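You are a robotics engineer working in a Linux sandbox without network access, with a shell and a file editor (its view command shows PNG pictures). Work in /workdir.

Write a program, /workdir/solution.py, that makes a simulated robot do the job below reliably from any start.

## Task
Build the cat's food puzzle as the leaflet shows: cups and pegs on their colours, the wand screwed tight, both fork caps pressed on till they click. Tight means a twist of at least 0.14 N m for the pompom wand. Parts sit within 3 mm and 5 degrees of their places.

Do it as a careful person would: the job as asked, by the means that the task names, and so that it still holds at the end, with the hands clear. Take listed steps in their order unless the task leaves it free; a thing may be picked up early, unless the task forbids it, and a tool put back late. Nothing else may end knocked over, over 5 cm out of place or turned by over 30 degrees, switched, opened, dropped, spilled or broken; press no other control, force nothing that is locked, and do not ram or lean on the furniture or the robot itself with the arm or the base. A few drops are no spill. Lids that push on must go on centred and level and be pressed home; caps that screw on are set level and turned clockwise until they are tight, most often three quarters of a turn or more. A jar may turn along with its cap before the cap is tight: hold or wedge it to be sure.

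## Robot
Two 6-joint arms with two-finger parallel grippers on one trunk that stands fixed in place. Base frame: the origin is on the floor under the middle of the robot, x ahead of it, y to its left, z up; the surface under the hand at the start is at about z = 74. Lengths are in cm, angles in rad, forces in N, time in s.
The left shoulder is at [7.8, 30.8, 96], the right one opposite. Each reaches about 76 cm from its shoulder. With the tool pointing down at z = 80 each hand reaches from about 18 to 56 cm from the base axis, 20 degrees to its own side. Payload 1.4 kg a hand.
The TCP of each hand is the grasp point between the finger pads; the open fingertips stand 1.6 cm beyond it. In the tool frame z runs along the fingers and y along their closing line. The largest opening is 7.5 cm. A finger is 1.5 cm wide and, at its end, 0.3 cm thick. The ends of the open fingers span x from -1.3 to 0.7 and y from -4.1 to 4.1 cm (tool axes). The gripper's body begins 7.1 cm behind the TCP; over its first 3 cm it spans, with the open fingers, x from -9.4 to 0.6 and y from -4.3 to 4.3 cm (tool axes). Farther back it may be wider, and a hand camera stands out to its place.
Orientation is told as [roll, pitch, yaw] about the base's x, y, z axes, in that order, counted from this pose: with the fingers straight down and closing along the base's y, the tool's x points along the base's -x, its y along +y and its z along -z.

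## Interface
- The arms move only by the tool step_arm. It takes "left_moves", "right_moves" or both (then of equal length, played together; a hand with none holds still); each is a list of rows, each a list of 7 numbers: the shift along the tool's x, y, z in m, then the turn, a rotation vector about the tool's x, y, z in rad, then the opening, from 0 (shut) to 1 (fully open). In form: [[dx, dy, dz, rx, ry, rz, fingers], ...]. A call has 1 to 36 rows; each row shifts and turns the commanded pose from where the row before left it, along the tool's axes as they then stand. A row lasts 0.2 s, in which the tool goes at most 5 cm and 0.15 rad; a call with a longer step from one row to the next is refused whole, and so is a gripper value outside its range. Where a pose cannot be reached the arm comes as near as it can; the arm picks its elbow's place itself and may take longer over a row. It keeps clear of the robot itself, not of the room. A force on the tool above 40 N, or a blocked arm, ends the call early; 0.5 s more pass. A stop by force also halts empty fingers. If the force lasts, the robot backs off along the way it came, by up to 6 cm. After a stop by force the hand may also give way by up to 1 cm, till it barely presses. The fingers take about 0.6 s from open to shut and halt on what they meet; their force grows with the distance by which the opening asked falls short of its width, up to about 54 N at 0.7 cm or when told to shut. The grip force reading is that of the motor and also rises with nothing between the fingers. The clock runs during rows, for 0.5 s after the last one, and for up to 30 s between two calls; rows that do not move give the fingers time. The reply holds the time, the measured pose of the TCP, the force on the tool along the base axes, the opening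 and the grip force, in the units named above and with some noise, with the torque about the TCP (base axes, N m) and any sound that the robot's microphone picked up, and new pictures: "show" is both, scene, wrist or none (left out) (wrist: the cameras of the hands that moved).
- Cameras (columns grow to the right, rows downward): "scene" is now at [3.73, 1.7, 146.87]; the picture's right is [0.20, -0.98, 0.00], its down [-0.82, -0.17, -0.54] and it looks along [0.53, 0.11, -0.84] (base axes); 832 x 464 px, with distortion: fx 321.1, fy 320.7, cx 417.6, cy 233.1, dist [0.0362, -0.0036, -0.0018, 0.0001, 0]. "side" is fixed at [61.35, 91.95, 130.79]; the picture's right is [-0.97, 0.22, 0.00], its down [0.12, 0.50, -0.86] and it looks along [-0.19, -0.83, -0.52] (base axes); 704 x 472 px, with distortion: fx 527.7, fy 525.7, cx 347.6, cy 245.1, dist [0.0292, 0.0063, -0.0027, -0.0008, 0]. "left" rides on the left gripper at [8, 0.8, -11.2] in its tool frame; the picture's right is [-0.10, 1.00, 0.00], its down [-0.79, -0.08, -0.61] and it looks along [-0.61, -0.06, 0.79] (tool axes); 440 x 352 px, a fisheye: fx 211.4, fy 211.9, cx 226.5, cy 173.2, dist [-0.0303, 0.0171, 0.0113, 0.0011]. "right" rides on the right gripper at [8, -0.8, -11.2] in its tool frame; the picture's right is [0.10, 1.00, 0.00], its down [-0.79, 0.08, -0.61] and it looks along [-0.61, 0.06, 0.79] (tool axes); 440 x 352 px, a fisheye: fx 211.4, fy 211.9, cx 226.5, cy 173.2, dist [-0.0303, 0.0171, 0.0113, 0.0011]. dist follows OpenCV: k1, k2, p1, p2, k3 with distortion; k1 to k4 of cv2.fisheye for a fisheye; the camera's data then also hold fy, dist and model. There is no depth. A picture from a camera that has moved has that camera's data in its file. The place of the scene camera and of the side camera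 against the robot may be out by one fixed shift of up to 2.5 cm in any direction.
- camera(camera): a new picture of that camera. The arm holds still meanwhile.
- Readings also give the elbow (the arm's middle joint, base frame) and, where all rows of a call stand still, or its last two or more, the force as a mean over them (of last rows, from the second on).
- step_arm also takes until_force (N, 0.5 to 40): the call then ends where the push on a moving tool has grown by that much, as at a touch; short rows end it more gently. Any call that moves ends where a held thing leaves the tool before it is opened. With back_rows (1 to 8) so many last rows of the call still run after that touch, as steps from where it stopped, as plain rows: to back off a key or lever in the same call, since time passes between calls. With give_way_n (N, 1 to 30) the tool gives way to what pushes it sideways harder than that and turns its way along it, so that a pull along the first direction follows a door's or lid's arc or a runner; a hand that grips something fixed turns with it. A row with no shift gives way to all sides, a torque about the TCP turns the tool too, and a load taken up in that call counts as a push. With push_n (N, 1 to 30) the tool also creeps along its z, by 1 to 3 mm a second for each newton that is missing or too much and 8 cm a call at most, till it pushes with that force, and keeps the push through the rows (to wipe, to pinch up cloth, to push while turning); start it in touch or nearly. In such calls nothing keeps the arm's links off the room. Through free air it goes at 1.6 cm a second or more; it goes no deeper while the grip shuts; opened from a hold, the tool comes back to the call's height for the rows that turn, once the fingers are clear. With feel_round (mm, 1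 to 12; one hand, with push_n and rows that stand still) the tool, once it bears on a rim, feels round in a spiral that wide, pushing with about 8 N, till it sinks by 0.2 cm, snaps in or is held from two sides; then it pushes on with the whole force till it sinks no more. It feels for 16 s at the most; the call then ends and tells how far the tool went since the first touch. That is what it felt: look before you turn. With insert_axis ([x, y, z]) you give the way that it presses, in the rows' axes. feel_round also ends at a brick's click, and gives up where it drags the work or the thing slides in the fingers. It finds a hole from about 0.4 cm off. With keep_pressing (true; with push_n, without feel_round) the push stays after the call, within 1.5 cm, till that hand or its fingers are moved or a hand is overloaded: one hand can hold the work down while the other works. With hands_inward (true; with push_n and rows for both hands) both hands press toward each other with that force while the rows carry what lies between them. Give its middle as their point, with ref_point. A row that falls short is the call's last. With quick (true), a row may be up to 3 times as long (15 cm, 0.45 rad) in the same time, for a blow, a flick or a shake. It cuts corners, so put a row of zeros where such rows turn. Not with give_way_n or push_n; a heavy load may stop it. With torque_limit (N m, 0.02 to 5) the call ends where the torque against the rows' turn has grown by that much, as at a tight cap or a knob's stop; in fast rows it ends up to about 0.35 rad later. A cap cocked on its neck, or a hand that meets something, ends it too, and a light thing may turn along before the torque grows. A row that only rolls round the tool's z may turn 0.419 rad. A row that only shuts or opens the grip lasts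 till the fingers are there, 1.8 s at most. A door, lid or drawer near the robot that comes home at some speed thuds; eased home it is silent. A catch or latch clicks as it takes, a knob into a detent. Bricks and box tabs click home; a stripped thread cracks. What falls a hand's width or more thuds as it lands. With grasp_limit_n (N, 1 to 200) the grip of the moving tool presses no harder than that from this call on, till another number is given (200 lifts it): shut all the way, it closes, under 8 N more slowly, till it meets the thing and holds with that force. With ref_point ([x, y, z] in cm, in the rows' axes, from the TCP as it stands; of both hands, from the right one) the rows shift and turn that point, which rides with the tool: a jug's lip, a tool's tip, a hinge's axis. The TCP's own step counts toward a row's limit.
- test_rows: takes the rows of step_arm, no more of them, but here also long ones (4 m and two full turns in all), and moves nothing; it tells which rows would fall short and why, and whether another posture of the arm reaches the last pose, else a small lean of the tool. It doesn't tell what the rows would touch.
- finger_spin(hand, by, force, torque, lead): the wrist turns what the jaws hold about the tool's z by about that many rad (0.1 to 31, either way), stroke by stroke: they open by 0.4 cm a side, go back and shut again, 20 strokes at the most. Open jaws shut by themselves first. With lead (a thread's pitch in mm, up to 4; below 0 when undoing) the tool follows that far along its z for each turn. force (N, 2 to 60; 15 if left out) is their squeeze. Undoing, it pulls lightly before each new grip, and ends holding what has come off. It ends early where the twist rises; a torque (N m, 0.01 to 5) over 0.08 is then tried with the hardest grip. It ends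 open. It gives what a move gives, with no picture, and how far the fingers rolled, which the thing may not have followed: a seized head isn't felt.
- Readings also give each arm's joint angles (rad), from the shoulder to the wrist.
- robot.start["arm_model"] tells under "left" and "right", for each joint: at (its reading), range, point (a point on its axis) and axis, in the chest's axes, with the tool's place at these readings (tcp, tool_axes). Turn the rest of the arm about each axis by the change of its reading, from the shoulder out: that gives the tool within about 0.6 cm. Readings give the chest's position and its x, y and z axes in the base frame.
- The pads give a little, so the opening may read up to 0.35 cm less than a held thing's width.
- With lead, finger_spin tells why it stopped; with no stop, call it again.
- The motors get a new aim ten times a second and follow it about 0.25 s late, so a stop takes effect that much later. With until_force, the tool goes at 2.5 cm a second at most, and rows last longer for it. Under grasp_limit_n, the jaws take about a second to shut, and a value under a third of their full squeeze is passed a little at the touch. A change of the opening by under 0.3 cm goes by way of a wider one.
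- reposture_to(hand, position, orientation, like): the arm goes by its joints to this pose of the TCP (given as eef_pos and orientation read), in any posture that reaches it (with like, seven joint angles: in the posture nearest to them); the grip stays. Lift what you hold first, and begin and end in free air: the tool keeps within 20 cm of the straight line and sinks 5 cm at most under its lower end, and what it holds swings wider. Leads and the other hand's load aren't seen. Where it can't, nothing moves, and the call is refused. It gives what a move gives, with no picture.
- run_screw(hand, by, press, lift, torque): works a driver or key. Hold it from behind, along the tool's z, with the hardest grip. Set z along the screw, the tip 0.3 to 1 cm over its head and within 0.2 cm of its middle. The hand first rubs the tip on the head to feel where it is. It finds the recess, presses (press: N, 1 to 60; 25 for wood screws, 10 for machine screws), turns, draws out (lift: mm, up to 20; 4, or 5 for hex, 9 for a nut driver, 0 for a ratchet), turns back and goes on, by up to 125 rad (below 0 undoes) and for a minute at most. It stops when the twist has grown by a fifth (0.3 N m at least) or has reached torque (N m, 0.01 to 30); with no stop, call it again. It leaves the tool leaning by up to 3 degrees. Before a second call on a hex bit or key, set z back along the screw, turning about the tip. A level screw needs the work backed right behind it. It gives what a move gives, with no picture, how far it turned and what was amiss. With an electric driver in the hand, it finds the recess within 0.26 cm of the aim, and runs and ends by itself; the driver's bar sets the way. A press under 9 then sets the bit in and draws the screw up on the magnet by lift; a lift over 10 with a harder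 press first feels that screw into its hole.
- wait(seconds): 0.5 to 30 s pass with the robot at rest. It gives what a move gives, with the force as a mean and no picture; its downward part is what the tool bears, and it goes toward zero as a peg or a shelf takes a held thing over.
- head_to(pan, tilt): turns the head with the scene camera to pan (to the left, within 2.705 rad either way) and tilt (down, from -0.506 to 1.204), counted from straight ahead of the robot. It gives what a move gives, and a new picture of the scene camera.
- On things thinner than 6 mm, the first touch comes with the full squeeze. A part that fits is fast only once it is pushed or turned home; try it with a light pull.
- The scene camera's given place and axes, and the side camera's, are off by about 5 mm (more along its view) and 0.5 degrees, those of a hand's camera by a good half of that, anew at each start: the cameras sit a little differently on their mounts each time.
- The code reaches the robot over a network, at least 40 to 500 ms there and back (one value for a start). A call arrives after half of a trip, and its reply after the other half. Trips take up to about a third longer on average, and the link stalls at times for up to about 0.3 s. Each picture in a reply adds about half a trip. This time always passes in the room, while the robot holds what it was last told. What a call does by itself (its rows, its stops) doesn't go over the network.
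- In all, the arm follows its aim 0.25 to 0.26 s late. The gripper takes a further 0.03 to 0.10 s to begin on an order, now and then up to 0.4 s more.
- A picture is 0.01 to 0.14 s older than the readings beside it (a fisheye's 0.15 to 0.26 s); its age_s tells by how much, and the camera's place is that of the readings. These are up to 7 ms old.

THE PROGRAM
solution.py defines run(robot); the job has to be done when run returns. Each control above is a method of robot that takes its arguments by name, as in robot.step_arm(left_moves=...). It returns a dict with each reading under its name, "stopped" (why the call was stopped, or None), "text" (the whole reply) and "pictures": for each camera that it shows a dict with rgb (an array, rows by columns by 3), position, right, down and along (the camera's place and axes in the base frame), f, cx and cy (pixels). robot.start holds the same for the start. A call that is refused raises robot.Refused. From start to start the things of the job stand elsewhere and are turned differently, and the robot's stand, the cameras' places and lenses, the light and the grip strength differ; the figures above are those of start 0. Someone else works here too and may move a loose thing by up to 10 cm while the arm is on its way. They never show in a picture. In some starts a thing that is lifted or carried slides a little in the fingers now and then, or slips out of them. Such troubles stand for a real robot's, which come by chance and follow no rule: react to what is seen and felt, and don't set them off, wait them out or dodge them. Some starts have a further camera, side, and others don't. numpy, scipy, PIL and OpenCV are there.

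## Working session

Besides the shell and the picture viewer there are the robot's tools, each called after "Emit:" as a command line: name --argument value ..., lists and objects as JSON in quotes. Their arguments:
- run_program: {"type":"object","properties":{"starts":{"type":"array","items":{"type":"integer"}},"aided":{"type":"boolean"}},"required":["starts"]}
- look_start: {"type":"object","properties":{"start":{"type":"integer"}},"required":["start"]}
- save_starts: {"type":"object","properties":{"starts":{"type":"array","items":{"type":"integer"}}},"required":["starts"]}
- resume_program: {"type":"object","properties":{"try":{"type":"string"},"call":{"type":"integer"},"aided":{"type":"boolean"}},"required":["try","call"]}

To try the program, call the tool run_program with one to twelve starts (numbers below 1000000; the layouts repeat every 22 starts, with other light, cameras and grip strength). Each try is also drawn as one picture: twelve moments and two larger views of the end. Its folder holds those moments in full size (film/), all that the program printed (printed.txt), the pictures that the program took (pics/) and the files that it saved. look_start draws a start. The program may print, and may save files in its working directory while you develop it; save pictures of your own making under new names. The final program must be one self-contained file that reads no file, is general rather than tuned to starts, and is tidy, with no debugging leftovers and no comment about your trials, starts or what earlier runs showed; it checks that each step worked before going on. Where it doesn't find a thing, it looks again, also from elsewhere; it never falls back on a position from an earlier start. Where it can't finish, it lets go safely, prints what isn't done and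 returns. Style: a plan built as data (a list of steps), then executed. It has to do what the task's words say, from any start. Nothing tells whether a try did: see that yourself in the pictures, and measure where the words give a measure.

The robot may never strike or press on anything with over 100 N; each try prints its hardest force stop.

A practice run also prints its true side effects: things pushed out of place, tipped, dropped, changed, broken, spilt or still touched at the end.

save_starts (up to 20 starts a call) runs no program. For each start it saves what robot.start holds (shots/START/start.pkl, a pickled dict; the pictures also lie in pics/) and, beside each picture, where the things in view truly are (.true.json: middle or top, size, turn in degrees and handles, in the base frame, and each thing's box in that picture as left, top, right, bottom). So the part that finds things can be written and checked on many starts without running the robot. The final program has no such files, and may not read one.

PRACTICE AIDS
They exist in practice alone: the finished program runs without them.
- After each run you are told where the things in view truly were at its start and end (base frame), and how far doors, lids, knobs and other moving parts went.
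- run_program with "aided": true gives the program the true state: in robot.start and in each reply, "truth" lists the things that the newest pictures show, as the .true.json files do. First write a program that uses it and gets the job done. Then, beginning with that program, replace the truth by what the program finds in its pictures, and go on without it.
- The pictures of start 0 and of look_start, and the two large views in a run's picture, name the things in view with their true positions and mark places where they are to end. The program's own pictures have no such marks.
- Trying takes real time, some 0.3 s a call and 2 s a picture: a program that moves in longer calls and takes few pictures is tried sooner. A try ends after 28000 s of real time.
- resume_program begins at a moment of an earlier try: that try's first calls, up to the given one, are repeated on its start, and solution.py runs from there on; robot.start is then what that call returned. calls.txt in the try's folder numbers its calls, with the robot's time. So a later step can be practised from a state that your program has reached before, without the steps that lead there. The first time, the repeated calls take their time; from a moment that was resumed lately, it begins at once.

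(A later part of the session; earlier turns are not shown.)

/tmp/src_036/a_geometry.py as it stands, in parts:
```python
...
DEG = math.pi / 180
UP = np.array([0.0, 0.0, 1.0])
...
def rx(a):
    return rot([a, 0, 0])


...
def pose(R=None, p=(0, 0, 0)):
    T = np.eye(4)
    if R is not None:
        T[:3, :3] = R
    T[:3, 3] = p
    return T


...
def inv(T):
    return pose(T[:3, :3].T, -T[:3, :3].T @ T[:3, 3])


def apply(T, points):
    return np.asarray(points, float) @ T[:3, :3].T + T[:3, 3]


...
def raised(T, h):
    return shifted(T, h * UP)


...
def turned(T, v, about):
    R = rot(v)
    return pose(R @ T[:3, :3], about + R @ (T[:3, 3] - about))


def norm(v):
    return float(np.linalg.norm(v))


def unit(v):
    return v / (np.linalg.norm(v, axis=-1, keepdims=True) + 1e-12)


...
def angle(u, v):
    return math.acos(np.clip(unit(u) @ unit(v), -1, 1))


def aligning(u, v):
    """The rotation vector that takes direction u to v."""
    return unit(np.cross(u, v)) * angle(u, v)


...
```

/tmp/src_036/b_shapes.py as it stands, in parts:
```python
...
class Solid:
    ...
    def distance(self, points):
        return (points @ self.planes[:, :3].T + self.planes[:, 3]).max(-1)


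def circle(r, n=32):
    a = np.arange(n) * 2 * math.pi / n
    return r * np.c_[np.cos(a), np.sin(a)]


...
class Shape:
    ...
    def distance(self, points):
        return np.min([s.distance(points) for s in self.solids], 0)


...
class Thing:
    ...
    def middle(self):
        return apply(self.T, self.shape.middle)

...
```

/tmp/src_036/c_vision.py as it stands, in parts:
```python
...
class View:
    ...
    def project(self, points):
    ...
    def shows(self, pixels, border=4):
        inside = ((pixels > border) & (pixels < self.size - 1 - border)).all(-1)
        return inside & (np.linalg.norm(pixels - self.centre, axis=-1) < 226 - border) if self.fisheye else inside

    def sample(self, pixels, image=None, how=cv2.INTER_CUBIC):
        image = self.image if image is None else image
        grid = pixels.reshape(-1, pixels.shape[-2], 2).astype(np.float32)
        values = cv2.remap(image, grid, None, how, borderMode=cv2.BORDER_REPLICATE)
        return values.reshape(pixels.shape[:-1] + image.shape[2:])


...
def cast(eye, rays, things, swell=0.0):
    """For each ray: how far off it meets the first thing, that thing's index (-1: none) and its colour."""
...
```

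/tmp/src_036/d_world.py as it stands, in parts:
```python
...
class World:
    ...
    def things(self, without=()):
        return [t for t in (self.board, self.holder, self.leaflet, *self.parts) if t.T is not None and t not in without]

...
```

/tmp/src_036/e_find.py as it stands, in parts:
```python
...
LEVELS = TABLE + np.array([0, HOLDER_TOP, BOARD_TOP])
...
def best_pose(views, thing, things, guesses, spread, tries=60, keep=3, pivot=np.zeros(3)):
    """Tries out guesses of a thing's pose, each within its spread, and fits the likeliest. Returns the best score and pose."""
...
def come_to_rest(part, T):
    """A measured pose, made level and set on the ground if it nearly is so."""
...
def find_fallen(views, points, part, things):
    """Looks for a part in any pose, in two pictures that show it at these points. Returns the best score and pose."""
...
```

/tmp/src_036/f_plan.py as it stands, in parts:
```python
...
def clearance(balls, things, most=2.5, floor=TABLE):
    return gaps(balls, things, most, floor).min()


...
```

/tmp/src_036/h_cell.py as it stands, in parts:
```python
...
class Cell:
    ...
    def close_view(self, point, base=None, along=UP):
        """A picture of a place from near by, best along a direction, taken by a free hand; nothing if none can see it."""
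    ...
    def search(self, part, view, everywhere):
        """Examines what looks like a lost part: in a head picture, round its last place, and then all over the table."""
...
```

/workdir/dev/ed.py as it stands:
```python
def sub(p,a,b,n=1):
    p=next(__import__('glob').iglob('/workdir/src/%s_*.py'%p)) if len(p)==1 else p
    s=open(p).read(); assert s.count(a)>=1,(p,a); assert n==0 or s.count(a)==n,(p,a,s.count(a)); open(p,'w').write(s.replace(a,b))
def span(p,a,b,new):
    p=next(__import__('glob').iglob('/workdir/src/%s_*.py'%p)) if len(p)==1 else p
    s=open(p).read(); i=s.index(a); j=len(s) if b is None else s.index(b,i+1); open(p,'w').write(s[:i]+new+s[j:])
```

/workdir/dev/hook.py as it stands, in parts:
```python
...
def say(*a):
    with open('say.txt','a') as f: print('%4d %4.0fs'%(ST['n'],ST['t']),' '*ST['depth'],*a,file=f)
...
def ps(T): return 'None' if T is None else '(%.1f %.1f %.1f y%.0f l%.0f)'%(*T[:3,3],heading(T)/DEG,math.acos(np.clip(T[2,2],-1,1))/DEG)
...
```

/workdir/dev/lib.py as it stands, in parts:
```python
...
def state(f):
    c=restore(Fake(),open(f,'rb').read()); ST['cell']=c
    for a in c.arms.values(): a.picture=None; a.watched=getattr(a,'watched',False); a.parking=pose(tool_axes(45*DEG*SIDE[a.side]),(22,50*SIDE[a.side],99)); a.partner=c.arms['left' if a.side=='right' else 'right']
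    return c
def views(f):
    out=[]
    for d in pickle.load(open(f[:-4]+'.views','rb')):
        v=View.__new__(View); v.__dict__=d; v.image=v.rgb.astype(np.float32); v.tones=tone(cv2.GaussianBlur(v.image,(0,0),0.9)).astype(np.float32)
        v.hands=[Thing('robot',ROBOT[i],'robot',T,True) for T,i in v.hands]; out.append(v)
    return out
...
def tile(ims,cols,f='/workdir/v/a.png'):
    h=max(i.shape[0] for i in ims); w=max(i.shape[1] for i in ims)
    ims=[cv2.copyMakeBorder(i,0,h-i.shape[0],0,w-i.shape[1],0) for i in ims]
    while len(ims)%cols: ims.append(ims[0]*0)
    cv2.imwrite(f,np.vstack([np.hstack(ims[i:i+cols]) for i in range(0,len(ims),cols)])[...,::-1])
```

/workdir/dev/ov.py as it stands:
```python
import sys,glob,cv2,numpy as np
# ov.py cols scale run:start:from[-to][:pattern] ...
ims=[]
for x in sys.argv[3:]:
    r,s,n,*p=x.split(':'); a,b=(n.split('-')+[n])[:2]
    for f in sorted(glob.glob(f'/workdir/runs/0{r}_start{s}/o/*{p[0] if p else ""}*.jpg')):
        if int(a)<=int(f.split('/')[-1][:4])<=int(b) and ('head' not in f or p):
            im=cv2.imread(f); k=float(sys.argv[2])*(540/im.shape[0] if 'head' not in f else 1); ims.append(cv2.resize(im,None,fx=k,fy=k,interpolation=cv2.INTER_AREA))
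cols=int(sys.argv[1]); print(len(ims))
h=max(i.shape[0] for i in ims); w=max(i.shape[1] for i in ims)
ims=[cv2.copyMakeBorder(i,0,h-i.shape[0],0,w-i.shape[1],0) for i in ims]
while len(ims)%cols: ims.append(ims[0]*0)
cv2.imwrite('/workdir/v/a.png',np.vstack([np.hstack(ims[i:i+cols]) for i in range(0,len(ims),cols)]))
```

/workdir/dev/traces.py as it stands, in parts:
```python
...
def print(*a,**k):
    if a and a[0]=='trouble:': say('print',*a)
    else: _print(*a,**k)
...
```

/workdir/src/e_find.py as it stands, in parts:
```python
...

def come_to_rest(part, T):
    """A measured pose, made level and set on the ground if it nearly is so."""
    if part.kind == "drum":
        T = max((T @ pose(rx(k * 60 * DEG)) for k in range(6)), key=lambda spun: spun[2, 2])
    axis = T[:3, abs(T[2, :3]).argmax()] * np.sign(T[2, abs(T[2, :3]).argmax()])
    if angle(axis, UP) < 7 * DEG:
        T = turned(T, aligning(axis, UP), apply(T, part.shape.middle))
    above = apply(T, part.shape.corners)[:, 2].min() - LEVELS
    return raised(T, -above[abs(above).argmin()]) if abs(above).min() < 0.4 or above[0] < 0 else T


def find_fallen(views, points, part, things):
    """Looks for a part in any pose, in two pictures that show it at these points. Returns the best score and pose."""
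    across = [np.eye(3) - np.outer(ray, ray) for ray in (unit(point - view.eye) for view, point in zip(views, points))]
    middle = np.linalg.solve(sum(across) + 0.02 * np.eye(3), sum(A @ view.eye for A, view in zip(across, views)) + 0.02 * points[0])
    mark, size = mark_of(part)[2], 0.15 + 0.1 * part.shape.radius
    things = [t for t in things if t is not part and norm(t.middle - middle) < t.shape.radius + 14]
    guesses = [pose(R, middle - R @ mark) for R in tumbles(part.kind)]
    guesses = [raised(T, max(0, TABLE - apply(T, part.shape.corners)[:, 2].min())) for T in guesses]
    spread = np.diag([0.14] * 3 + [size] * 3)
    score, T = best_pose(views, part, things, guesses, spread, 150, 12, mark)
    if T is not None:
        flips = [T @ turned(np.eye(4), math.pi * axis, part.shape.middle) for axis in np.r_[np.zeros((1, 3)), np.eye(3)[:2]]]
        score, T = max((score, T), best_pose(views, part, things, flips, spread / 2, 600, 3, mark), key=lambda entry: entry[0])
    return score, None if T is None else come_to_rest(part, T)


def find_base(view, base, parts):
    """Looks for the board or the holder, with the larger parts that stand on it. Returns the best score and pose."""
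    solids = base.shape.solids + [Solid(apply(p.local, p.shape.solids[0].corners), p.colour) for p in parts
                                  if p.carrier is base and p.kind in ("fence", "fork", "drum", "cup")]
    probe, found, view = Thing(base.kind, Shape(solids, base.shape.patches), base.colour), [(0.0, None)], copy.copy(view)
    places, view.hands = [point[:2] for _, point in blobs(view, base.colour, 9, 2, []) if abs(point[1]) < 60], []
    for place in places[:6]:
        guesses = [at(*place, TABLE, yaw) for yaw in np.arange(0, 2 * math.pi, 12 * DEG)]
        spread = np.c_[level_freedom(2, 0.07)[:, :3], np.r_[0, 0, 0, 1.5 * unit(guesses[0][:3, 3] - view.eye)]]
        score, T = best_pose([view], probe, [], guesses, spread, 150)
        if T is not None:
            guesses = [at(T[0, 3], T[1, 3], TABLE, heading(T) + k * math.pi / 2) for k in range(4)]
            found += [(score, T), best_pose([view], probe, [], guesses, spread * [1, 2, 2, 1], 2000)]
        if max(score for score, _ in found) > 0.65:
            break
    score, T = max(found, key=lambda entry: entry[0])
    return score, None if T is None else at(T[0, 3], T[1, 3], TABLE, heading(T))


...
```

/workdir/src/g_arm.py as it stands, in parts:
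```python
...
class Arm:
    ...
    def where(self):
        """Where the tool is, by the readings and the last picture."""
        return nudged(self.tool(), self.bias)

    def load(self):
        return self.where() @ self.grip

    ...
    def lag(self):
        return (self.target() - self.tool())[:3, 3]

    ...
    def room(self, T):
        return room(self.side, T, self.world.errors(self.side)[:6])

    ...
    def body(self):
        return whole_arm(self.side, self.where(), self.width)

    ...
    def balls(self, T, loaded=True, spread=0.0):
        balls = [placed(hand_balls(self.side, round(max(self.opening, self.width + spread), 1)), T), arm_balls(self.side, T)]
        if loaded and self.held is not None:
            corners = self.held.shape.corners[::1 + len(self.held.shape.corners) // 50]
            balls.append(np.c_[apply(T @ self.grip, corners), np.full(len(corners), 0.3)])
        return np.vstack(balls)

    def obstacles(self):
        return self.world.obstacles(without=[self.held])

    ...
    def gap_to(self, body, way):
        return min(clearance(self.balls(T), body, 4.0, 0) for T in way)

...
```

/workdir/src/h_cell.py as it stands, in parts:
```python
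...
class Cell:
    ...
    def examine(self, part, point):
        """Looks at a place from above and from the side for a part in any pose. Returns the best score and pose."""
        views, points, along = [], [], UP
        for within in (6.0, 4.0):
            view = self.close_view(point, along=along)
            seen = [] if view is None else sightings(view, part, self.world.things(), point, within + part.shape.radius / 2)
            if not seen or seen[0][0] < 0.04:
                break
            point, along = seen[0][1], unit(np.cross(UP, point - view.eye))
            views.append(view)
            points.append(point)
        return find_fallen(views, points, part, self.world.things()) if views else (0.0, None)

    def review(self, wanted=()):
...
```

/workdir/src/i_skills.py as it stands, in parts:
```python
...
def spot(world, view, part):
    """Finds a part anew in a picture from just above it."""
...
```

```bash
cd /workdir && sed -n 75,137p src/d_world.py; cat > /tmp/c4.py <<'EOF'
exec(open('/workdir/dev/lib.py').read())
HOLLOWS={"cap":(np.array([(x,y,0) for x in np.linspace(-0.5,0.5,9) for y in np.linspace(-1.6,1.6,9)]),(0,90,180,270)),
 "cup":(np.array([(*p,3.0) for r in (0.4,0.9,1.3,1.6,1.8) for p in circle(r,16)]),(0,180))}
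OUT=[]
def rough(view,T,pts,shape):
    eye=apply(inv(T),view.eye)-pts.mean(0); fac=unit(eye)[2]*np.sign(pts[0,2]-shape.middle[2])
    P=apply(T,pts); px=view.project(P)
    seen=view.shows(px)&(cast(view.eye,unit(P-view.eye),view.hands,0.25)[1]<0)
    if fac<0.3 or seen.mean()<0.8: return None
    v=view.sample(px[seen],view.tones,cv2.INTER_LINEAR)[:,2]/0.78; A=np.c_[pts[seen,:2],np.ones(seen.sum())]
    r=v-A@np.linalg.lstsq(A,v,rcond=None)[0]
    return fac,np.std(r),np.mean(abs(r))
def show(tag,v,T,p):
    for k in HOLLOWS[p.kind][1]:
        Tk=T@turned(np.eye(4),np.array([0,k*DEG,0]),p.shape.middle)
        r=rough(v,Tk,HOLLOWS[p.kind][0],p.shape)
        if r: OUT.append((p.kind,r[1],tag,p.colour,'z%.0f'%(Tk[2,2]),'fac %.2f %.3f %.3f'%r))
for f in ['031_start51/lk/0422','031_start50/lk/0771','031_start47/lk/0270','031_start56/lk/0386']:
    f='/workdir/runs/'+f+'.pkl'
    c=state(f); vs=views(f); pts,i=pickle.load(open(f[:-4]+'.ff','rb')); p=c.world.parts[i]
    s,T=find_fallen(vs,pts,p,c.world.things())
    for v in vs: show('FF '+f[-14:]+ps(T),v,T,p)
for o in sorted(glob.glob('/workdir/runs/0[23]*_start*/o/*spot_c[au]p.jpg')):
    d,n=o.split('/o/'); f=d+'/lk/'+n[:4]+'.pkl'
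    try: c=state(f); v=views(f)[0]
    except Exception as e: continue
    p=min((q for q in c.world.parts if q.kind==n[-7:-4] and q.T is not None),key=lambda q:norm(q.middle-v.eye))
    try: spot(c.world,v,p)
    except Trouble: pass
    if p.T is not None: show(d[-11:]+':'+n[:4],v,p.T,p)
for k in HOLLOWS:
    L=sorted(o for o in OUT if o[0]==k)[::-1]; print(k,len(L))
    for o in (L[:10] if k=='cap' else L): print(*o[2:])
EOF
python3 /tmp/c4.py
```

```text
            self.arrange()

    def lose(self, part, T, fell=False):
        """Notes that a part is no longer at the pose T, and has to be looked for."""
        self.last_seen[part], part.fitted = Thing(part.kind, part.shape, part.colour, T, not fell), None
        part.put(None)

    def errors(self, source, x=None):
        return (self.x if x is None else x)[self.SLOTS[source]]

    def weigh(self, view, camera, wobble, anchors, search=False, slack=0.0):
        """What the edges of the anchors in a picture would make of the estimate. The first anchor may have moved by slack.

        camera gives the picture's pose from the estimate, and wobble is the covariance of what a single picture adds to it."""
        x0, n, things = self.x.copy(), len(self.x), self.things()
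        cov = block_diag(self.cov, wobble)
        if slack:
            cov[(self.SLOTS[anchors[0].kind],) * 2] += np.diag([slack / 16, slack, slack]) ** 2
        moves_camera = np.c_[slopes(camera, x0), np.eye(6)]

        def place(z):
            self.x = x0 + z[:n]
            self.arrange()
            view.T = nudged(camera(self.x), z[n:])
            return z

        def moves(thing):
            """The twist of a thing against the camera, about the camera, for a change of each unknown."""
            twists = -moves_camera
            if thing.kind in self.SLOTS:
                twists[2:5, self.SLOTS[thing.kind]] += np.eye(3)
                twists[3:, self.SLOTS[thing.kind].start] += np.cross(UP, view.eye - thing.T[:3, 3])
            return twists

        z = place(np.zeros(n + 6))
        if search:
            line = outline(view, anchors[0], things)
            M = moves(line.thing)
            spread = np.linalg.cholesky(M @ cov @ M.T)
            z = place(cov @ M.T @ np.linalg.solve(spread.T, seek([line], view.eye, spread)[0]))
        prior = H = np.linalg.inv(cov)
        for reach in (5, 3, 2):
            lines = [match(outline(view, t, things), reach) for t in anchors]
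            for _ in range(3):
                H, g = prior.copy(), prior @ z
                for line in lines:
                    if line.found.sum() > 8:
                        J, w = levers(line, view.eye) @ moves(line.thing), trust(line, reach)
                        H += J.T @ (J * w[:, None])
                        g += J.T @ (w * line.misses())
                z = place(z - np.linalg.solve(H, g))
        finding = Finding(int(lines[0].agreeing().sum()), len(lines[0].points), self.x, np.linalg.inv(H)[:n, :n], view.T)
        place(np.zeros(n + 6))
        return finding

    def adopt(self, view, finding):
        """Takes over a finding if its picture bears it out; returns whether it does."""
        if finding.share > 0.35:
            self.x, self.cov, view.T = finding.x, finding.cov, finding.camera
            self.arrange()
        return finding.share > 0.35


cap 52
FF 51/lk/0422.pkl(25.1 -5.6 75.5 y-151 l180) black z-1 fac 0.39 0.406 0.357
031_start51:0424 black z-1 fac 0.71 0.398 0.336
FF 51/lk/0422.pkl(25.1 -5.6 75.5 y-151 l180) black z-1 fac 0.96 0.234 0.172
FF 56/lk/0386.pkl(32.2 16.3 75.9 y163 l180) black z-1 fac 0.36 0.175 0.148
031_start47:0444 black z0 fac 0.44 0.100 0.082
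FF 56/lk/0386.pkl(32.2 16.3 75.9 y163 l180) black z-0 fac 0.30 0.090 0.073
028_start17:0229 black z-1 fac 0.82 0.074 0.062
031_start49:0286 black z-1 fac 1.00 0.067 0.058
028_start17:0229 black z-0 fac 0.51 0.054 0.042
031_start45:0574 black z-0 fac 0.85 0.054 0.042
cup 8
FF 47/lk/0270.pkl(18.6 24.1 77.3 y-3 l168) blue z1 fac 0.91 0.505 0.427
FF 50/lk/0771.pkl(50.2 37.8 77.0 y175 l180) yellow z1 fac 0.93 0.445 0.330
031_start46:0793 red z1 fac 0.88 0.387 0.318
FF 47/lk/0270.pkl(18.6 24.1 77.3 y-3 l168) blue z1 fac 0.65 0.373 0.310
031_start49:0703 blue z1 fac 0.88 0.373 0.295
031_start49:0621 red z1 fac 0.89 0.350 0.298
031_start49:0674 red z1 fac 0.96 0.337 0.265
FF 50/lk/0771.pkl(50.2 37.8 77.0 y175 l180) yellow z1 fac 0.31 0.129 0.094
```

```bash
cd /workdir && cat > /tmp/e2.py <<'EOF'
import sys; sys.path.insert(0,'/workdir/dev')
from ed import *
sub('e','''def find_base(view, base, parts):''','''HOLLOW = 0.15
MOUTHS = {"cap": np.array([(x, y, 0) for x in np.linspace(-0.5, 0.5, 9) for y in np.linspace(-1.6, 1.6, 9)]),
          "cup": np.array([(*p, 3.0) for r in (0.4, 0.9, 1.3, 1.6, 1.8) for p in circle(r, 16)])}


def hollowness(view, part, T, things):
    """How unevenly a picture is shaded where a part at this pose has its mouth; not a number if that side doesn't show."""
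    local = MOUTHS[part.kind]
    points = apply(T, local)
    pixels, sight = view.project(points), points - view.eye
    hindrances = [t for t in things if t is not part] + view.hands
    shown = view.shows(pixels) & (cast(view.eye, unit(sight), hindrances, 0.25)[0] > np.linalg.norm(sight, axis=1) - 0.3)
    if shown.mean() < 0.8 or unit(sight.mean(0)) @ unit(apply(T, part.shape.middle) - points.mean(0)) < 0.38:
        return np.nan
    shade, slope = view.sample(pixels[shown], view.tones, cv2.INTER_LINEAR)[:, 2], np.c_[local[shown, :2], np.ones(shown.sum())]
    return 1.3 * np.std(shade - slope @ np.linalg.lstsq(slope, shade, rcond=None)[0])


def find_mouth(views, part, T, things):
    """Turns the pose of a hollow part over so that its mouth is on the side where a picture shows it, or else on one that none shows."""
    overturns = [turned(np.eye(4), np.array([0, a * DEG, 0]), part.shape.middle) for a in range(0, 360, 90 if part.kind == "cap" else 180)]
    marks = np.full(len(overturns), np.nan)
    for view in views:
        score, seen = best_pose([view], part, things, [T], np.diag([0.03] * 3 + [0.2] * 3), 300)
        if score > 0.4:
            marks = np.fmax(marks, [hollowness(view, part, seen @ M, things) for M in overturns])
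        if np.any(marks > HOLLOW):
            break
    poses = T @ np.array(overturns)
    return poses[np.where(np.isnan(marks), HOLLOW - 0.01 + 0.01 * poses[:, 2, 2], marks).argmax()]


def find_base(view, base, parts):''')
sub('h','''        return find_fallen(views, points, part, self.world.things()) if views else (0.0, None)
''','''        score, T = find_fallen(views, points, part, self.world.things()) if views else (0.0, None)
        if score > 0.3 and part.kind in MOUTHS:
            aside = T[:3, 0 if abs(T[2, 2]) > 0.7 else 2]
            more = (self.close_view(apply(T, part.shape.middle), along=unit(s * aside + 0.6 * UP)) for s in (1, -1))
            T = come_to_rest(part, find_mouth(itertools.chain(views, filter(None, more)), part, T, self.world.things()))
        return score, T
''')
EOF
python3 /tmp/e2.py; cat > /tmp/c5.py <<'EOF'
exec(open('/workdir/dev/lib.py').read())
for f in ['031_start51/lk/0422','031_start50/lk/0771','031_start47/lk/0270','031_start56/lk/0386']:
    f='/workdir/runs/'+f+'.pkl'
    c=state(f); vs=views(f); pts,i=pickle.load(open(f[:-4]+'.ff','rb')); p=c.world.parts[i]
    s,T=find_fallen(vs,pts,p,c.world.things())
    for a in (0,90,180):
        T2=T@turned(np.eye(4),np.array([0,a*DEG,0]),p.shape.middle)
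        if p.kind=='cap' or a!=90: print(p.kind,s,ps(T2),ps(find_mouth(vs,p,T2,c.world.things())))
EOF
python3 /tmp/c5.py;  W=170 ./lf 031_start56 372 412 'dn |reach_in|still_there' | cut -c1-190 | head -60; python3 dev/ov.py 4 0.55 31:56:376-400
```

```text
cap 0.8813180414081552 (25.1 -5.6 75.5 y-151 l180) (25.1 -5.6 75.5 y-151 l180)
cap 0.8813180414081552 (25.8 -5.3 74.8 y29 l90) (25.1 -5.6 75.5 y-151 l180)
cap 0.8813180414081552 (25.1 -5.6 74.0 y29 l0) (25.1 -5.6 75.5 y-151 l180)
cup 0.662888856670438 (50.2 37.8 77.0 y175 l180) (50.2 37.8 74.0 y-5 l0)
cup 0.662888856670438 (50.2 37.8 74.0 y-5 l0) (50.2 37.8 74.0 y-5 l0)
cup 0.6219248246574849 (18.6 24.1 77.3 y-3 l168) (18.0 24.1 74.4 y177 l12)
cup 0.6219248246574849 (18.0 24.1 74.4 y177 l12) (18.0 24.1 74.4 y177 l12)
cap 0.6336506747220496 (32.2 16.3 75.9 y163 l180) (32.2 16.3 74.4 y-17 l0)
cap 0.6336506747220496 (33.0 16.0 75.2 y-101 l90) (32.2 16.3 74.4 y-17 l0)
cap 0.6336506747220496 (32.2 16.3 74.4 y-17 l0) (32.2 16.3 74.4 y-17 l0)
 372 = look l good 234 bias [-0.0 -0.2 -0.1]d [0.9 -1.3 2.1]mm
 372 = look_at_load 65/94 39/59 moved [-0.3 0.1 -0.0]d [-0.0 0.0 0.1]mm
 372 = off_seat [0.1 -0.2 0.0]d [-1.2 -0.2 -1.7]mm
 372 let_go 
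 376 = look r good 406 bias [-0.0 0.0 -0.1]d [-0.5 -0.1 -0.6]mm
 376 = look l good 265 bias [-0.0 -0.0 -0.1]d [-0.2 -0.8 -0.1]mm
 376 carry_out ======== caps
 376 = next_carry black cap at (32.5 24.4 74.0 y142 l0) left g1 t15 w4.2 -> board(-13.6 5.0 7.8 y0 l0) 
 376 pick cap
 380 = look l good 24 bias [0.0 -0.1 0.2]d [0.4 0.7 0.1]mm
 380 = find_standing black cap 0.16 (35.4 34.2 74.0 y98 l0)
 380 recover !!!! Trouble: the cap is not where it was
 380 print trouble: the cap is not where it was
 382 search cap
 382 examine [32.3 16.1 75.2]
 383 = look l good 315 bias [0.0 0.0 0.1]d [0.2 0.5 -0.1]mm
 386 = look r good 68 bias [-0.3 0.3 0.3]d [-3.6 -0.1 -2.4]mm
 386 = find_fallen cpu 9
 386 = examine 0.60 (32.3 16.2 74.3 y-19 l9)
 386 = search (32.3 16.2 74.3 y-19 l9)
 386 = find_missing 
 386 = next_carry black cap at (32.3 16.2 74.3 y-19 l9) left g5 t30 w4.2 -> board(-13.6 5.0 7.8 y0 l0) 
 386 pick cap
 390 = look l good 131 bias [-0.0 0.0 0.1]d [0.2 0.1 -0.4]mm
 390 = spot 0.82 moved [-0.0 -0.0 -6.5]d [-1.9 -0.1 -1.8]mm
 394 = look l good 73 bias [0.0 0.0 0.0]d [0.0 0.0 0.0]mm
 396 mv lag [1.55 0.46 1.2 ] F [0.6 0.5 -0.4] Tq [-0.01 0.0 0.01] w 4.39 57.7 
 397 picked lag [1.19 0.04 1.05] F [0.0 0.4 -1.3] Tq [-0.01 -0.04 0.0] w 4.39 57.5 
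 397 clip_on tilt 30 view 0.92 -0.06 room 2.1 gap 0.4
 397 hook_in pull [1. 1.]
 401 = ask_to_watch far 29 along 0.70 cpu 0.6
 401 = look r good 429 bias [-0.1 -0.0 0.1]d [-0.5 -0.0 0.1]mm
 402 = look l good 288 bias [-0.1 -0.1 -0.1]d [0.3 -1.8 1.3]mm
 402 = look_at_load 32/40 6/18 moved [1.1 -0.5 0.7]d [-0.3 1.2 0.5]mm
 404 = look r good 438 bias [-0.1 -0.0 0.1]d [-0.4 -0.1 0.1]mm
 405 = look l good 208 bias [-0.2 -0.1 0.1]d [0.3 0.6 1.4]mm
 405 = look_at_load 24/39 9/20 moved [-2.1 -0.5 -0.7]d [0.2 -1.8 -0.2]mm
 410 = hover miss [-0.0 -0.1 0.1]d [-0.3 -0.6 0.6]mm
 411 bear [6.6 -10.6 -0.0]d [-6.2 -4.3 8.7]mm lag [0.49 1.12 -2.11] F [0.3 0.2 0.6] Tq [-0.01 0.03 0.02] w 4.35 57.0 
 412 bear [7.0 -11.2 -0.4]d [2.0 2.1 8.3]mm lag [5.14 -0.46 0.48] F [-4.3 0.7 1.4] Tq [0.03 0.04 -0.06] w 4.35 56.8 
3
```

View /workdir/v/a.png

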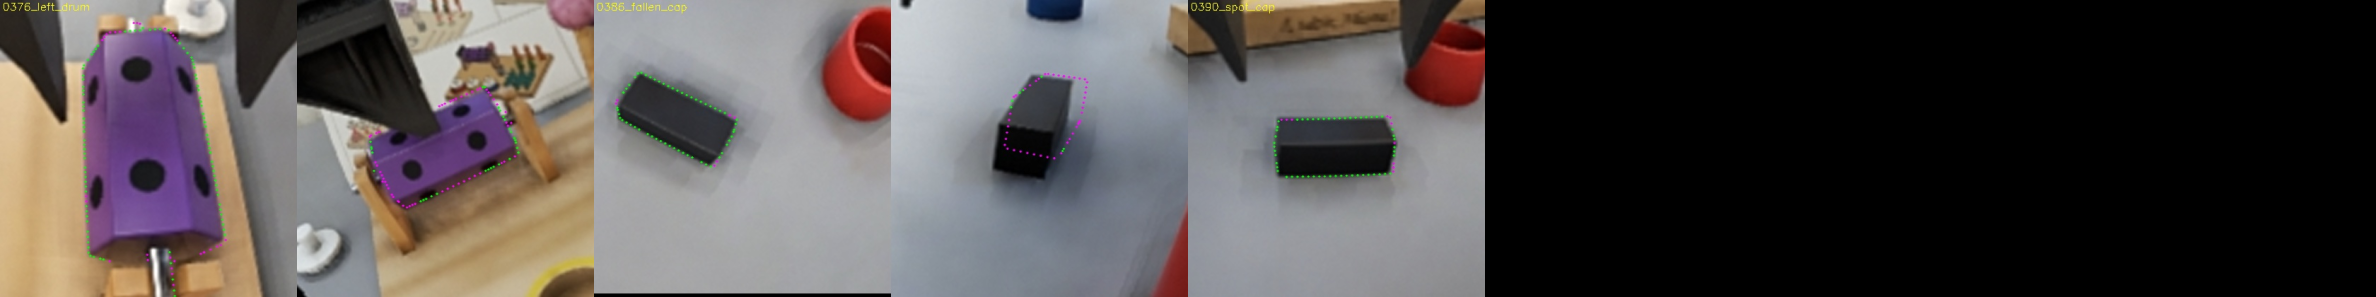

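```bash
cd /workdir && cat > /tmp/e3.py <<'EOF'
import sys; sys.path.insert(0,'/workdir/dev')
from ed import *
span('e','def come_to_rest','def find_fallen','''def come_to_rest(part, T, things):
    """A measured pose, made level and set on the ground if it nearly is so, or if nothing is there to prop the part up."""
    if part.kind == "drum":
        T = max((T @ pose(rx(k * 60 * DEG)) for k in range(6)), key=lambda spun: spun[2, 2])
    points = apply(T, np.concatenate([solid.points for solid in part.shape.solids]))
    alone = all(t is part or t.shape.distance(apply(inv(t.T), points)).min() > 0.7 for t in things)
    axis = T[:3, abs(T[2, :3]).argmax()] * np.sign(T[2, abs(T[2, :3]).argmax()])
    if angle(axis, UP) < (28 if alone and (part.kind != "lid" or T[2, 2] > 0.8) else 7) * DEG:
        T = turned(T, aligning(axis, UP), apply(T, part.shape.middle))
    above = apply(T, part.shape.corners)[:, 2].min() - LEVELS[:1 if alone else 3]
    return raised(T, -above[abs(above).argmin()]) if alone or abs(above).min() < 0.4 or above[0] < 0 else T


''')
sub('e','come_to_rest(part, T)\n','come_to_rest(part, T, things)\n')
sub('h','''            T = come_to_rest(part, find_mouth(itertools.chain(views, filter(None, more)), part, T, self.world.things()))
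''','''            T = find_mouth(itertools.chain(views, filter(None, more)), part, T, self.world.things())
''')
EOF
python3 /tmp/e3.py; W=170 ./lf 031_start56 410 450 'dn |reach_in|still_there|= look [lr]' | cut -c1-190 | head -40; echo; W=170 ./lf 031_start47 466 520 'dn |reach_in|still_there|= look [lr]' | cut -c1-220 | head -50
```

```text
 410 = hover miss [-0.0 -0.1 0.1]d [-0.3 -0.6 0.6]mm
 411 bear [6.6 -10.6 -0.0]d [-6.2 -4.3 8.7]mm lag [0.49 1.12 -2.11] F [0.3 0.2 0.6] Tq [-0.01 0.03 0.02] w 4.35 57.0 
 412 bear [7.0 -11.2 -0.4]d [2.0 2.1 8.3]mm lag [5.14 -0.46 0.48] F [-4.3 0.7 1.4] Tq [0.03 0.04 -0.06] w 4.35 56.8 
 413 bear [6.6 -11.2 -0.3]d [4.0 2.7 7.9]mm lag [7.46 -0.94 -0.42] F [-4.1 1.6 2.1] Tq [0.05 0.09 -0.03] w 4.35 56.9 
 414 bear [6.6 -11.1 -0.3]d [5.3 2.8 7.6]mm lag [7.97 -1.7 -0.32] F [-0.3 2.9 4.0] Tq [0.05 0.14 -0.04] w 4.35 56.9 
 415 bear [6.6 -11.0 -0.4]d [6.1 3.0 7.7]mm lag [7.9 -2.1 -0.74] F [-2.7 1.9 3.2] Tq [0.02 0.09 -0.08] w 4.35 57.3 
 416 bear [0.6 -0.3 -0.6]d [7.2 6.8 5.6]mm lag [4.52 -2.21 -3.5 ] F [-4.5 2.2 3.0] Tq [-0.02 0.05 -0.14] w 4.35 57.0 
 417 bear [0.5 -0.0 -0.6]d [0.8 3.3 5.3]mm lag [-3.39 3.66 -5.17] F [1.5 -0.2 5.7] Tq [-0.02 -0.01 -0.07] w 4.35 56.7 
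 418 bear [-0.0 -0.4 -0.1]d [-0.2 -1.4 3.7]mm lag [-2.97 5.29 -8.77] F [1.6 0.0 10.7] Tq [-0.04 -0.05 -0.06] w 4.35 56.9 
 419 bear [-0.5 -0.2 -0.2]d [1.1 -2.0 1.9]mm lag [-3.78 8.38 -13.45] F [-2.6 -0.7 11.5] Tq [-0.1 -0.05 -0.09] w 4.35 57.1 
 420 bear [-0.4 -0.7 0.0]d [1.1 -2.4 0.5]mm lag [-3.51 9.94 -16.27] F [-0.3 0.0 17.7] Tq [-0.05 -0.05 -0.11] w 4.35 56.3 
 421 bear [-0.8 -0.6 0.2]d [2.4 -2.7 3.8]mm lag [-2.72 11.63 -16.29] F [-4.1 0.2 15.6] Tq [-0.11 -0.08 -0.12] w 4.35 56.1 
 422 bear [-0.9 -0.5 0.0]d [1.8 -3.1 4.2]mm lag [-1.34 12.6 -16.13] F [-2.4 -0.2 15.5] Tq [-0.14 -0.03 -0.09] w 4.35 56.9 
 423 bear [-0.7 -0.4 0.1]d [2.3 -3.4 2.7]mm lag [-1.02 14.92 -18.05] F [-1.1 -0.5 19.4] Tq [-0.16 -0.09 -0.07] w 4.35 56.4 
 424 bear [-0.6 -0.4 0.0]d [0.6 -3.2 3.1]mm lag [-0.63 15.62 -20.09] F [-3.0 -1.3 22.0] Tq [-0.1 -0.08 -0.05] w 4.37 56.1 
 426 hook_in pull [1. 1.]
 427 = ask_to_watch far 29 along 0.71 cpu 0.1
 429 = look_at_load 35/40 7/16 moved [2.3 -0.2 0.5]d [-0.7 2.6 0.7]mm
 433 = look_at_load 19/41 9/20 moved [-1.3 -0.3 -0.2]d [-0.2 -2.7 -0.9]mm
 438 = hover miss [-0.0 0.3 0.1]d [-1.1 -0.1 -1.3]mm
 439 bear [6.9 -10.1 -0.3]d [-5.8 -4.2 8.2]mm lag [0.33 1.62 -0.28] F [0.6 0.4 0.4] Tq [-0.06 0.01 -0.01] w 4.37 56.2 
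 440 bear [7.4 -10.8 -0.6]d [1.5 2.9 9.7]mm lag [4.34 -0.89 0.36] F [-3.4 -0.2 0.8] Tq [0.03 0.02 -0.01] w 4.37 55.9 
 441 bear [6.7 -10.8 -0.4]d [3.2 3.5 9.7]mm lag [7.32 -1.07 0.49] F [-3.9 1.0 0.5] Tq [0.05 0.04 -0.03] w 4.37 55.9 
 442 bear [6.7 -10.6 -0.4]d [4.3 3.7 9.6]mm lag [7.59 -1.77 0.69] F [-0.6 2.1 1.5] Tq [-0.01 0.07 -0.06] w 4.37 56.0 
 443 bear [2.1 -0.5 -0.6]d [6.4 12.9 10.8]mm lag [-0.59 -1.65 -5.43] F [-3.3 1.7 3.1] Tq [0.0 0.01 -0.14] w 4.37 55.8 
 444 bear [0.2 0.8 -0.6]d [-2.7 0.6 6.4]mm lag [-0.51 0.74 0.2 ] F [2.4 0.0 2.8] Tq [-0.04 -0.06 0.0] w 4.35 56.0 
 445 bear [-0.3 0.1 -0.4]d [-0.5 -1.1 3.9]mm lag [-1.25 3.37 -6.65] F [1.7 0.3 8.5] Tq [-0.06 -0.01 -0.02] w 4.35 55.3 
 446 bear [-0.2 -0.2 -0.1]d [0.9 -1.8 1.5]mm lag [-1.96 6.59 -11.88] F [0.7 -0.4 13.4] Tq [-0.04 -0.07 -0.07] w 4.35 55.5 
 447 bear [-0.5 -0.7 0.3]d [2.3 -2.3 0.3]mm lag [-1.66 9.52 -15.57] F [-0.9 0.6 18.8] Tq [-0.02 -0.1 -0.05] w 4.35 55.5 
 448 bear [-0.7 -0.9 0.1]d [2.9 -2.4 3.4]mm lag [-1.19 11.4 -15.13] F [-3.0 0.7 14.9] Tq [-0.09 -0.04 -0.05] w 4.35 56.1 
 449 bear [-0.6 -0.8 0.3]d [2.1 -2.8 3.9]mm lag [0.07 12.19 -15.38] F [-3.2 0.2 15.3] Tq [-0.11 -0.06 -0.07] w 4.35 55.4 
 450 bear [-0.6 -0.1 0.2]d [1.7 -2.7 3.1]mm lag [0.25 13.93 -17.29] F [-2.9 -0.7 17.4] Tq [-0.12 -0.05 -0.06] w 4.35 56.0 

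 466 bear [6.5 -11.0 0.0]d [8.7 6.2 4.1]mm lag [8.31 -6.82 0.54] F [-2.5 2.4 3.2] Tq [0.03 0.11 -0.06] w 4.09 55.4 
 467 bear [6.3 -10.9 -0.0]d [9.1 6.3 3.5]mm lag [8.4 -7.81 -0.2 ] F [-3.3 2.9 6.7] Tq [0.06 0.16 -0.04] w 4.09 55.0 
 468 bear [-0.6 -0.1 0.1]d [9.1 4.5 0.1]mm lag [9.04 -8.25 -2.94] F [-2.4 1.6 4.6] Tq [0.01 0.07 -0.02] w 4.09 54.6 
 469 ~ step_arm heard: snap
 469 bear [0.3 0.1 0.3]d [-0.1 -1.1 -1.6]mm lag [0.83 -1.01 -2.35] F [0.7 -2.2 8.6] Tq [-0.09 0.15 0.0] w 4.09 54.9 
 469 let_go 
 472 ~ step_arm left hand out of reach approached as far as the arm can: row 3 (row 3: the arm would meet the other arm; short by 0.9 cm and 0.0 rad)
 473 = next_carry black cap at (52.2 28.4 74.0 y74 l0) left g3 t10 w4.2 -> board(-2.6 5.0 7.8 y0 l0) 
 473 pick cap
 478 = spot 0.93 moved [0.0 0.0 -1.0]d [1.1 4.0 -1.4]mm
 483 mv lag [-0.28 0.21 -0.9 ] F [0.6 -0.3 0.1] Tq [-0.01 -0.01 0.01] w 4.08 54.6 
 484 picked lag [0.37 0.69 1.29] F [2.3 0.1 -0.2] Tq [0.0 -0.02 0.03] w 4.08 55.0 
 484 clip_on tilt 10 view 0.74 -0.06 room 10.7 gap 0.2
 484 hook_in pull [-1. 1.]
 488 = ask_to_watch far 29 along 0.32 cpu 0.7
 489 = look_at_load 43/46 15/25 moved [-1.9 0.3 -0.1]d [0.1 1.5 -0.3]mm
 491 recover !!!! Trouble: the cap can't be brought over its place
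 491 print trouble: the cap can't be brought over its place
 492 set_down tilt 8 view 0.71 -0.06 room 6.9 gap 0.7
 497 = look_at_load 44/46 11/14 moved [-0.2 0.1 -0.1]d [0.7 1.0 -1.4]mm
 499 = hover miss [0.2 0.3 -0.3]d [0.2 -0.6 -1.0]mm
 500 bear [0.2 0.1 -0.0]d [0.2 -0.2 0.7]mm lag [-0.16 0.37 -1.03] F [0.0 -0.5 0.0] Tq [-0.02 0.02 0.01] w 4.08 55.5 
 501 bear [0.3 0.1 0.2]d [0.0 1.2 -0.9]mm lag [1.16 0.58 -1.15] F [-1.3 0.0 0.8] Tq [-0.02 0.02 -0.02] w 4.08 55.0 
 502 bear [0.3 0.2 0.3]d [0.4 1.9 -1.6]mm lag [0.19 0.33 -2.12] F [-0.2 -0.9 7.8] Tq [0.13 0.08 0.01] w 4.08 55.0 
 502 let_go 
 507 Traceback (most recent call last):
 507 END cpu 356 wall 3001
```

```bash
cd /workdir && sed -n '/^ 469 /,/^ 492 /p' runs/031_start47/say.txt | cut -c1-230; sed -n '470,492p' runs/031_start47/calls.txt | cut -c1-200; grep -h "meet the other" runs/031*/say.txt | cut -c1-200 | grep -v test_rows; python3 - <<'EOF'
import re,glob,collections
R=collections.defaultdict(list)
for f in glob.glob('/workdir/runs/031_start*/say.txt'):
    k=None
    for l in open(f):
        m=re.search(r'next_carry \S+( ring)? (.*?) at .* w([\d.]+)',l)
        if m: k=(m.group(2),m.group(3))
        m=re.search(r' mv lag .* w ([\d.]+) ',l)
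        if m and k: R[k].append(float(m.group(1))); k=None
for k,v in sorted(R.items()): print(k,min(v),sorted(v)[len(v)//2],sorted(v)[-3:])
EOF
```

```text
 469 1674s      ~ step_arm heard: snap
 469 1674s    bear [0.3 0.1 0.3]d [-0.1 -1.1 -1.6]mm lag [ 0.83 -1.01 -2.35] F [0.7, -2.2, 8.6] Tq [-0.09, 0.15, 0.0] w 4.09 54.9 
 469 1674s   let_go 
 472 1677s     ~ step_arm left hand out of reach, approached as far as the arm can: row 3 (row 3: the arm would meet the other arm; short by 0.9 cm and 0.0 rad)
 473 1678s    = look r good 38 bias [-0.0 -0.1 -0.1]d [0.8 -0.7 -0.6]mm
 473 1678s    = look l good 222 bias [-0.0 0.0 -0.0]d [-0.2 -0.1 0.1]mm
 473 1678s    = still_there True 0.67 off [0.0 -0.8 0.7]d [-0.4 0.2 -1.9]mm
 473 1678s   = next_carry black cap at (52.2 28.4 74.0 y74 l0) left g3 t10 w4.2 -> board(-2.6 5.0 7.8 y0 l0) (0s cpu; total cpu 345 wall 2889)
 473 1678s   pick cap
 478 1702s    = look l good 0 bias [0.0 -0.0 -0.0]d [0.0 0.0 0.0]mm
 478 1702s    = spot 0.93 moved [0.0 0.0 -1.0]d [1.1 4.0 -1.4]mm
 481 1706s    = reach_in miss [0.0 0.3 -0.4]d [-0.6 -0.5 0.2]mm
 482 1707s    = look l good 0 bias [-0.0 0.0 -0.0]d [0.0 0.0 0.0]mm
 483 1708s    mv lag [-0.28  0.21 -0.9 ] F [0.6, -0.3, 0.1] Tq [-0.01, -0.01, 0.01] w 4.08 54.6 
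 484 1710s   picked lag [0.37 0.69 1.29] F [2.3, 0.1, -0.2] Tq [0.0, -0.02, 0.03] w 4.08 55.0 
 484 1710s   clip_on tilt 10 view 0.74 -0.06 room 10.7 gap 0.2
 484 1710s    hook_in pull [-1.  1.]
 488 1726s      = ask_to_watch far 29 along 0.32 cpu 0.7
 488 1726s      = look r good 234 bias [0.1 0.0 0.1]d [-0.6 1.1 0.8]mm
 489 1728s      = look l good 409 bias [0.1 0.0 0.1]d [0.5 1.0 0.2]mm
 489 1728s      = look_at_load 43/46 15/25 moved [-1.9 0.3 -0.1]d [0.1 1.5 -0.3]mm
 491 1732s   recover !!!! Trouble: the cap can't be brought over its place
 491 1732s    print trouble: the cap can't be brought over its place
 492 1733s   set_down tilt 8 view 0.71 -0.06 room 6.9 gap 0.7
470 1674.8 s step_arm
471 1676.0 s step_arm
472 1677.3 s step_arm
473 1678.4 s step_arm
474 1680.4 s reposture_to
475 1689.6 s step_arm
476 1691.5 s step_arm
477 1699.5 s step_arm
478 1701.7 s step_arm
479 1702.8 s step_arm
480 1704.7 s step_arm
481 1705.5 s step_arm
482 1706.6 s step_arm
483 1708.4 s step_arm
484 1710.1 s step_arm
485 1719.3 s step_arm
486 1720.5 s step_arm
487 1721.3 s test_rows
488 1726.0 s step_arm
489 1727.7 s step_arm
490 1730.6 s step_arm
491 1731.6 s step_arm
492 1733.1 s step_arm
 472 1677s     ~ step_arm left hand out of reach, approached as far as the arm can: row 3 (row 3: the arm would meet the other arm; short by 0.9 cm and 0.0 rad)
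 316  890s     ~ step_arm right hand out of reach, approached as far as the arm can: row 1 (row 1: the arm would meet the other arm; short by 0.8 cm and 0.0 rad)
 475 1041s     ~ step_arm left hand out of reach, approached as far as the arm can: row 1 (row 1: the arm would meet the other arm; short by 0.9 cm and 0.0 rad)
('cap', '1.6') 1.48 1.52 [1.5, 1.52, 1.54]
('cap', '4.2') 4.07 4.1 [4.12, 4.13, 4.39]
('cup', '4.1') 4.0 4.05 [4.0, 4.05, 4.12]
('drum', '4.5') 4.26 4.28 [4.26, 4.28, 4.3]
('drum', '4.9') 4.87 4.88 [4.89, 4.9, 4.92]
('fence', '0.6') 0.46 0.51 [0.53, 0.53, 0.53]
('fork', '1.0') 0.87 0.92 [0.94, 0.95, 0.95]
('fork', '3.6') 3.49 3.53 [3.54, 3.55, 3.55]
('lid', '1.4') 1.32 1.32 [1.32]
('short peg', '1.6') 1.42 1.45 [1.46, 1.46, 4.1]
('tall peg', '1.6') 1.41 1.45 [1.47, 1.48, 1.48]
('wand', '2.7') 2.58 2.61 [2.63, 2.63, 2.63]
```

```bash
cd /workdir && ls runs/031_start47/pics | tail -12 | tr '\n' ' '; cat > /tmp/c6.py <<'EOF'
exec(open('/workdir/dev/lib.py').read())
f='/workdir/runs/031_start47/lk/0489.pkl'
c=state(f); vs=views(f); a=c.arms['left']
print(a.adrift,a.lag(),ps(a.load()),ps(c.world.board.T),a.q)
for h in (0,1,2,2.5,3):
    T=raised(a.where(),-h); print(h,a.room(T),[(t.kind,round(clearance(a.balls(T,False),[t],floor=0),2)) for t in a.obstacles() if clearance(a.balls(T,False),[t],floor=0)<2], a.gap_to(a.partner.body(),[T]))
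tile([np.ascontiguousarray(cv2.resize(v.rgb,None,fx=1.6,fy=1.6)[::-1,::-1]) for v in vs],2)
EOF
python3 /tmp/c6.py
```

```text
543_right.json 543_right.png 544_left.json 544_left.png 551_right.json 551_right.png 552_left.json 552_left.png 560_left.json 560_left.png 561_right.json 561_right.png False [ 0.05 -0.15 -0.12] (34.2 6.5 85.9 y-96 l13) (29.4 4.6 74.0 y-97 l0) [ 0.84  0.44  1.67  0.92  1.66 -0.86]
0 8.493463619214287 [] 3.887402853676038
1 9.007117384653975 [] 3.605357679570357
2 9.516147066187765 [('fork', np.float64(1.67)), ('drum', np.float64(1.53))] 3.658200511415316
2.5 9.768907456265664 [('fork', np.float64(1.17)), ('drum', np.float64(1.03))] 3.517177924362475
3 10.02047757328627 [('fork', np.float64(0.81)), ('drum', np.float64(1.0))] 3.818628180990646
```

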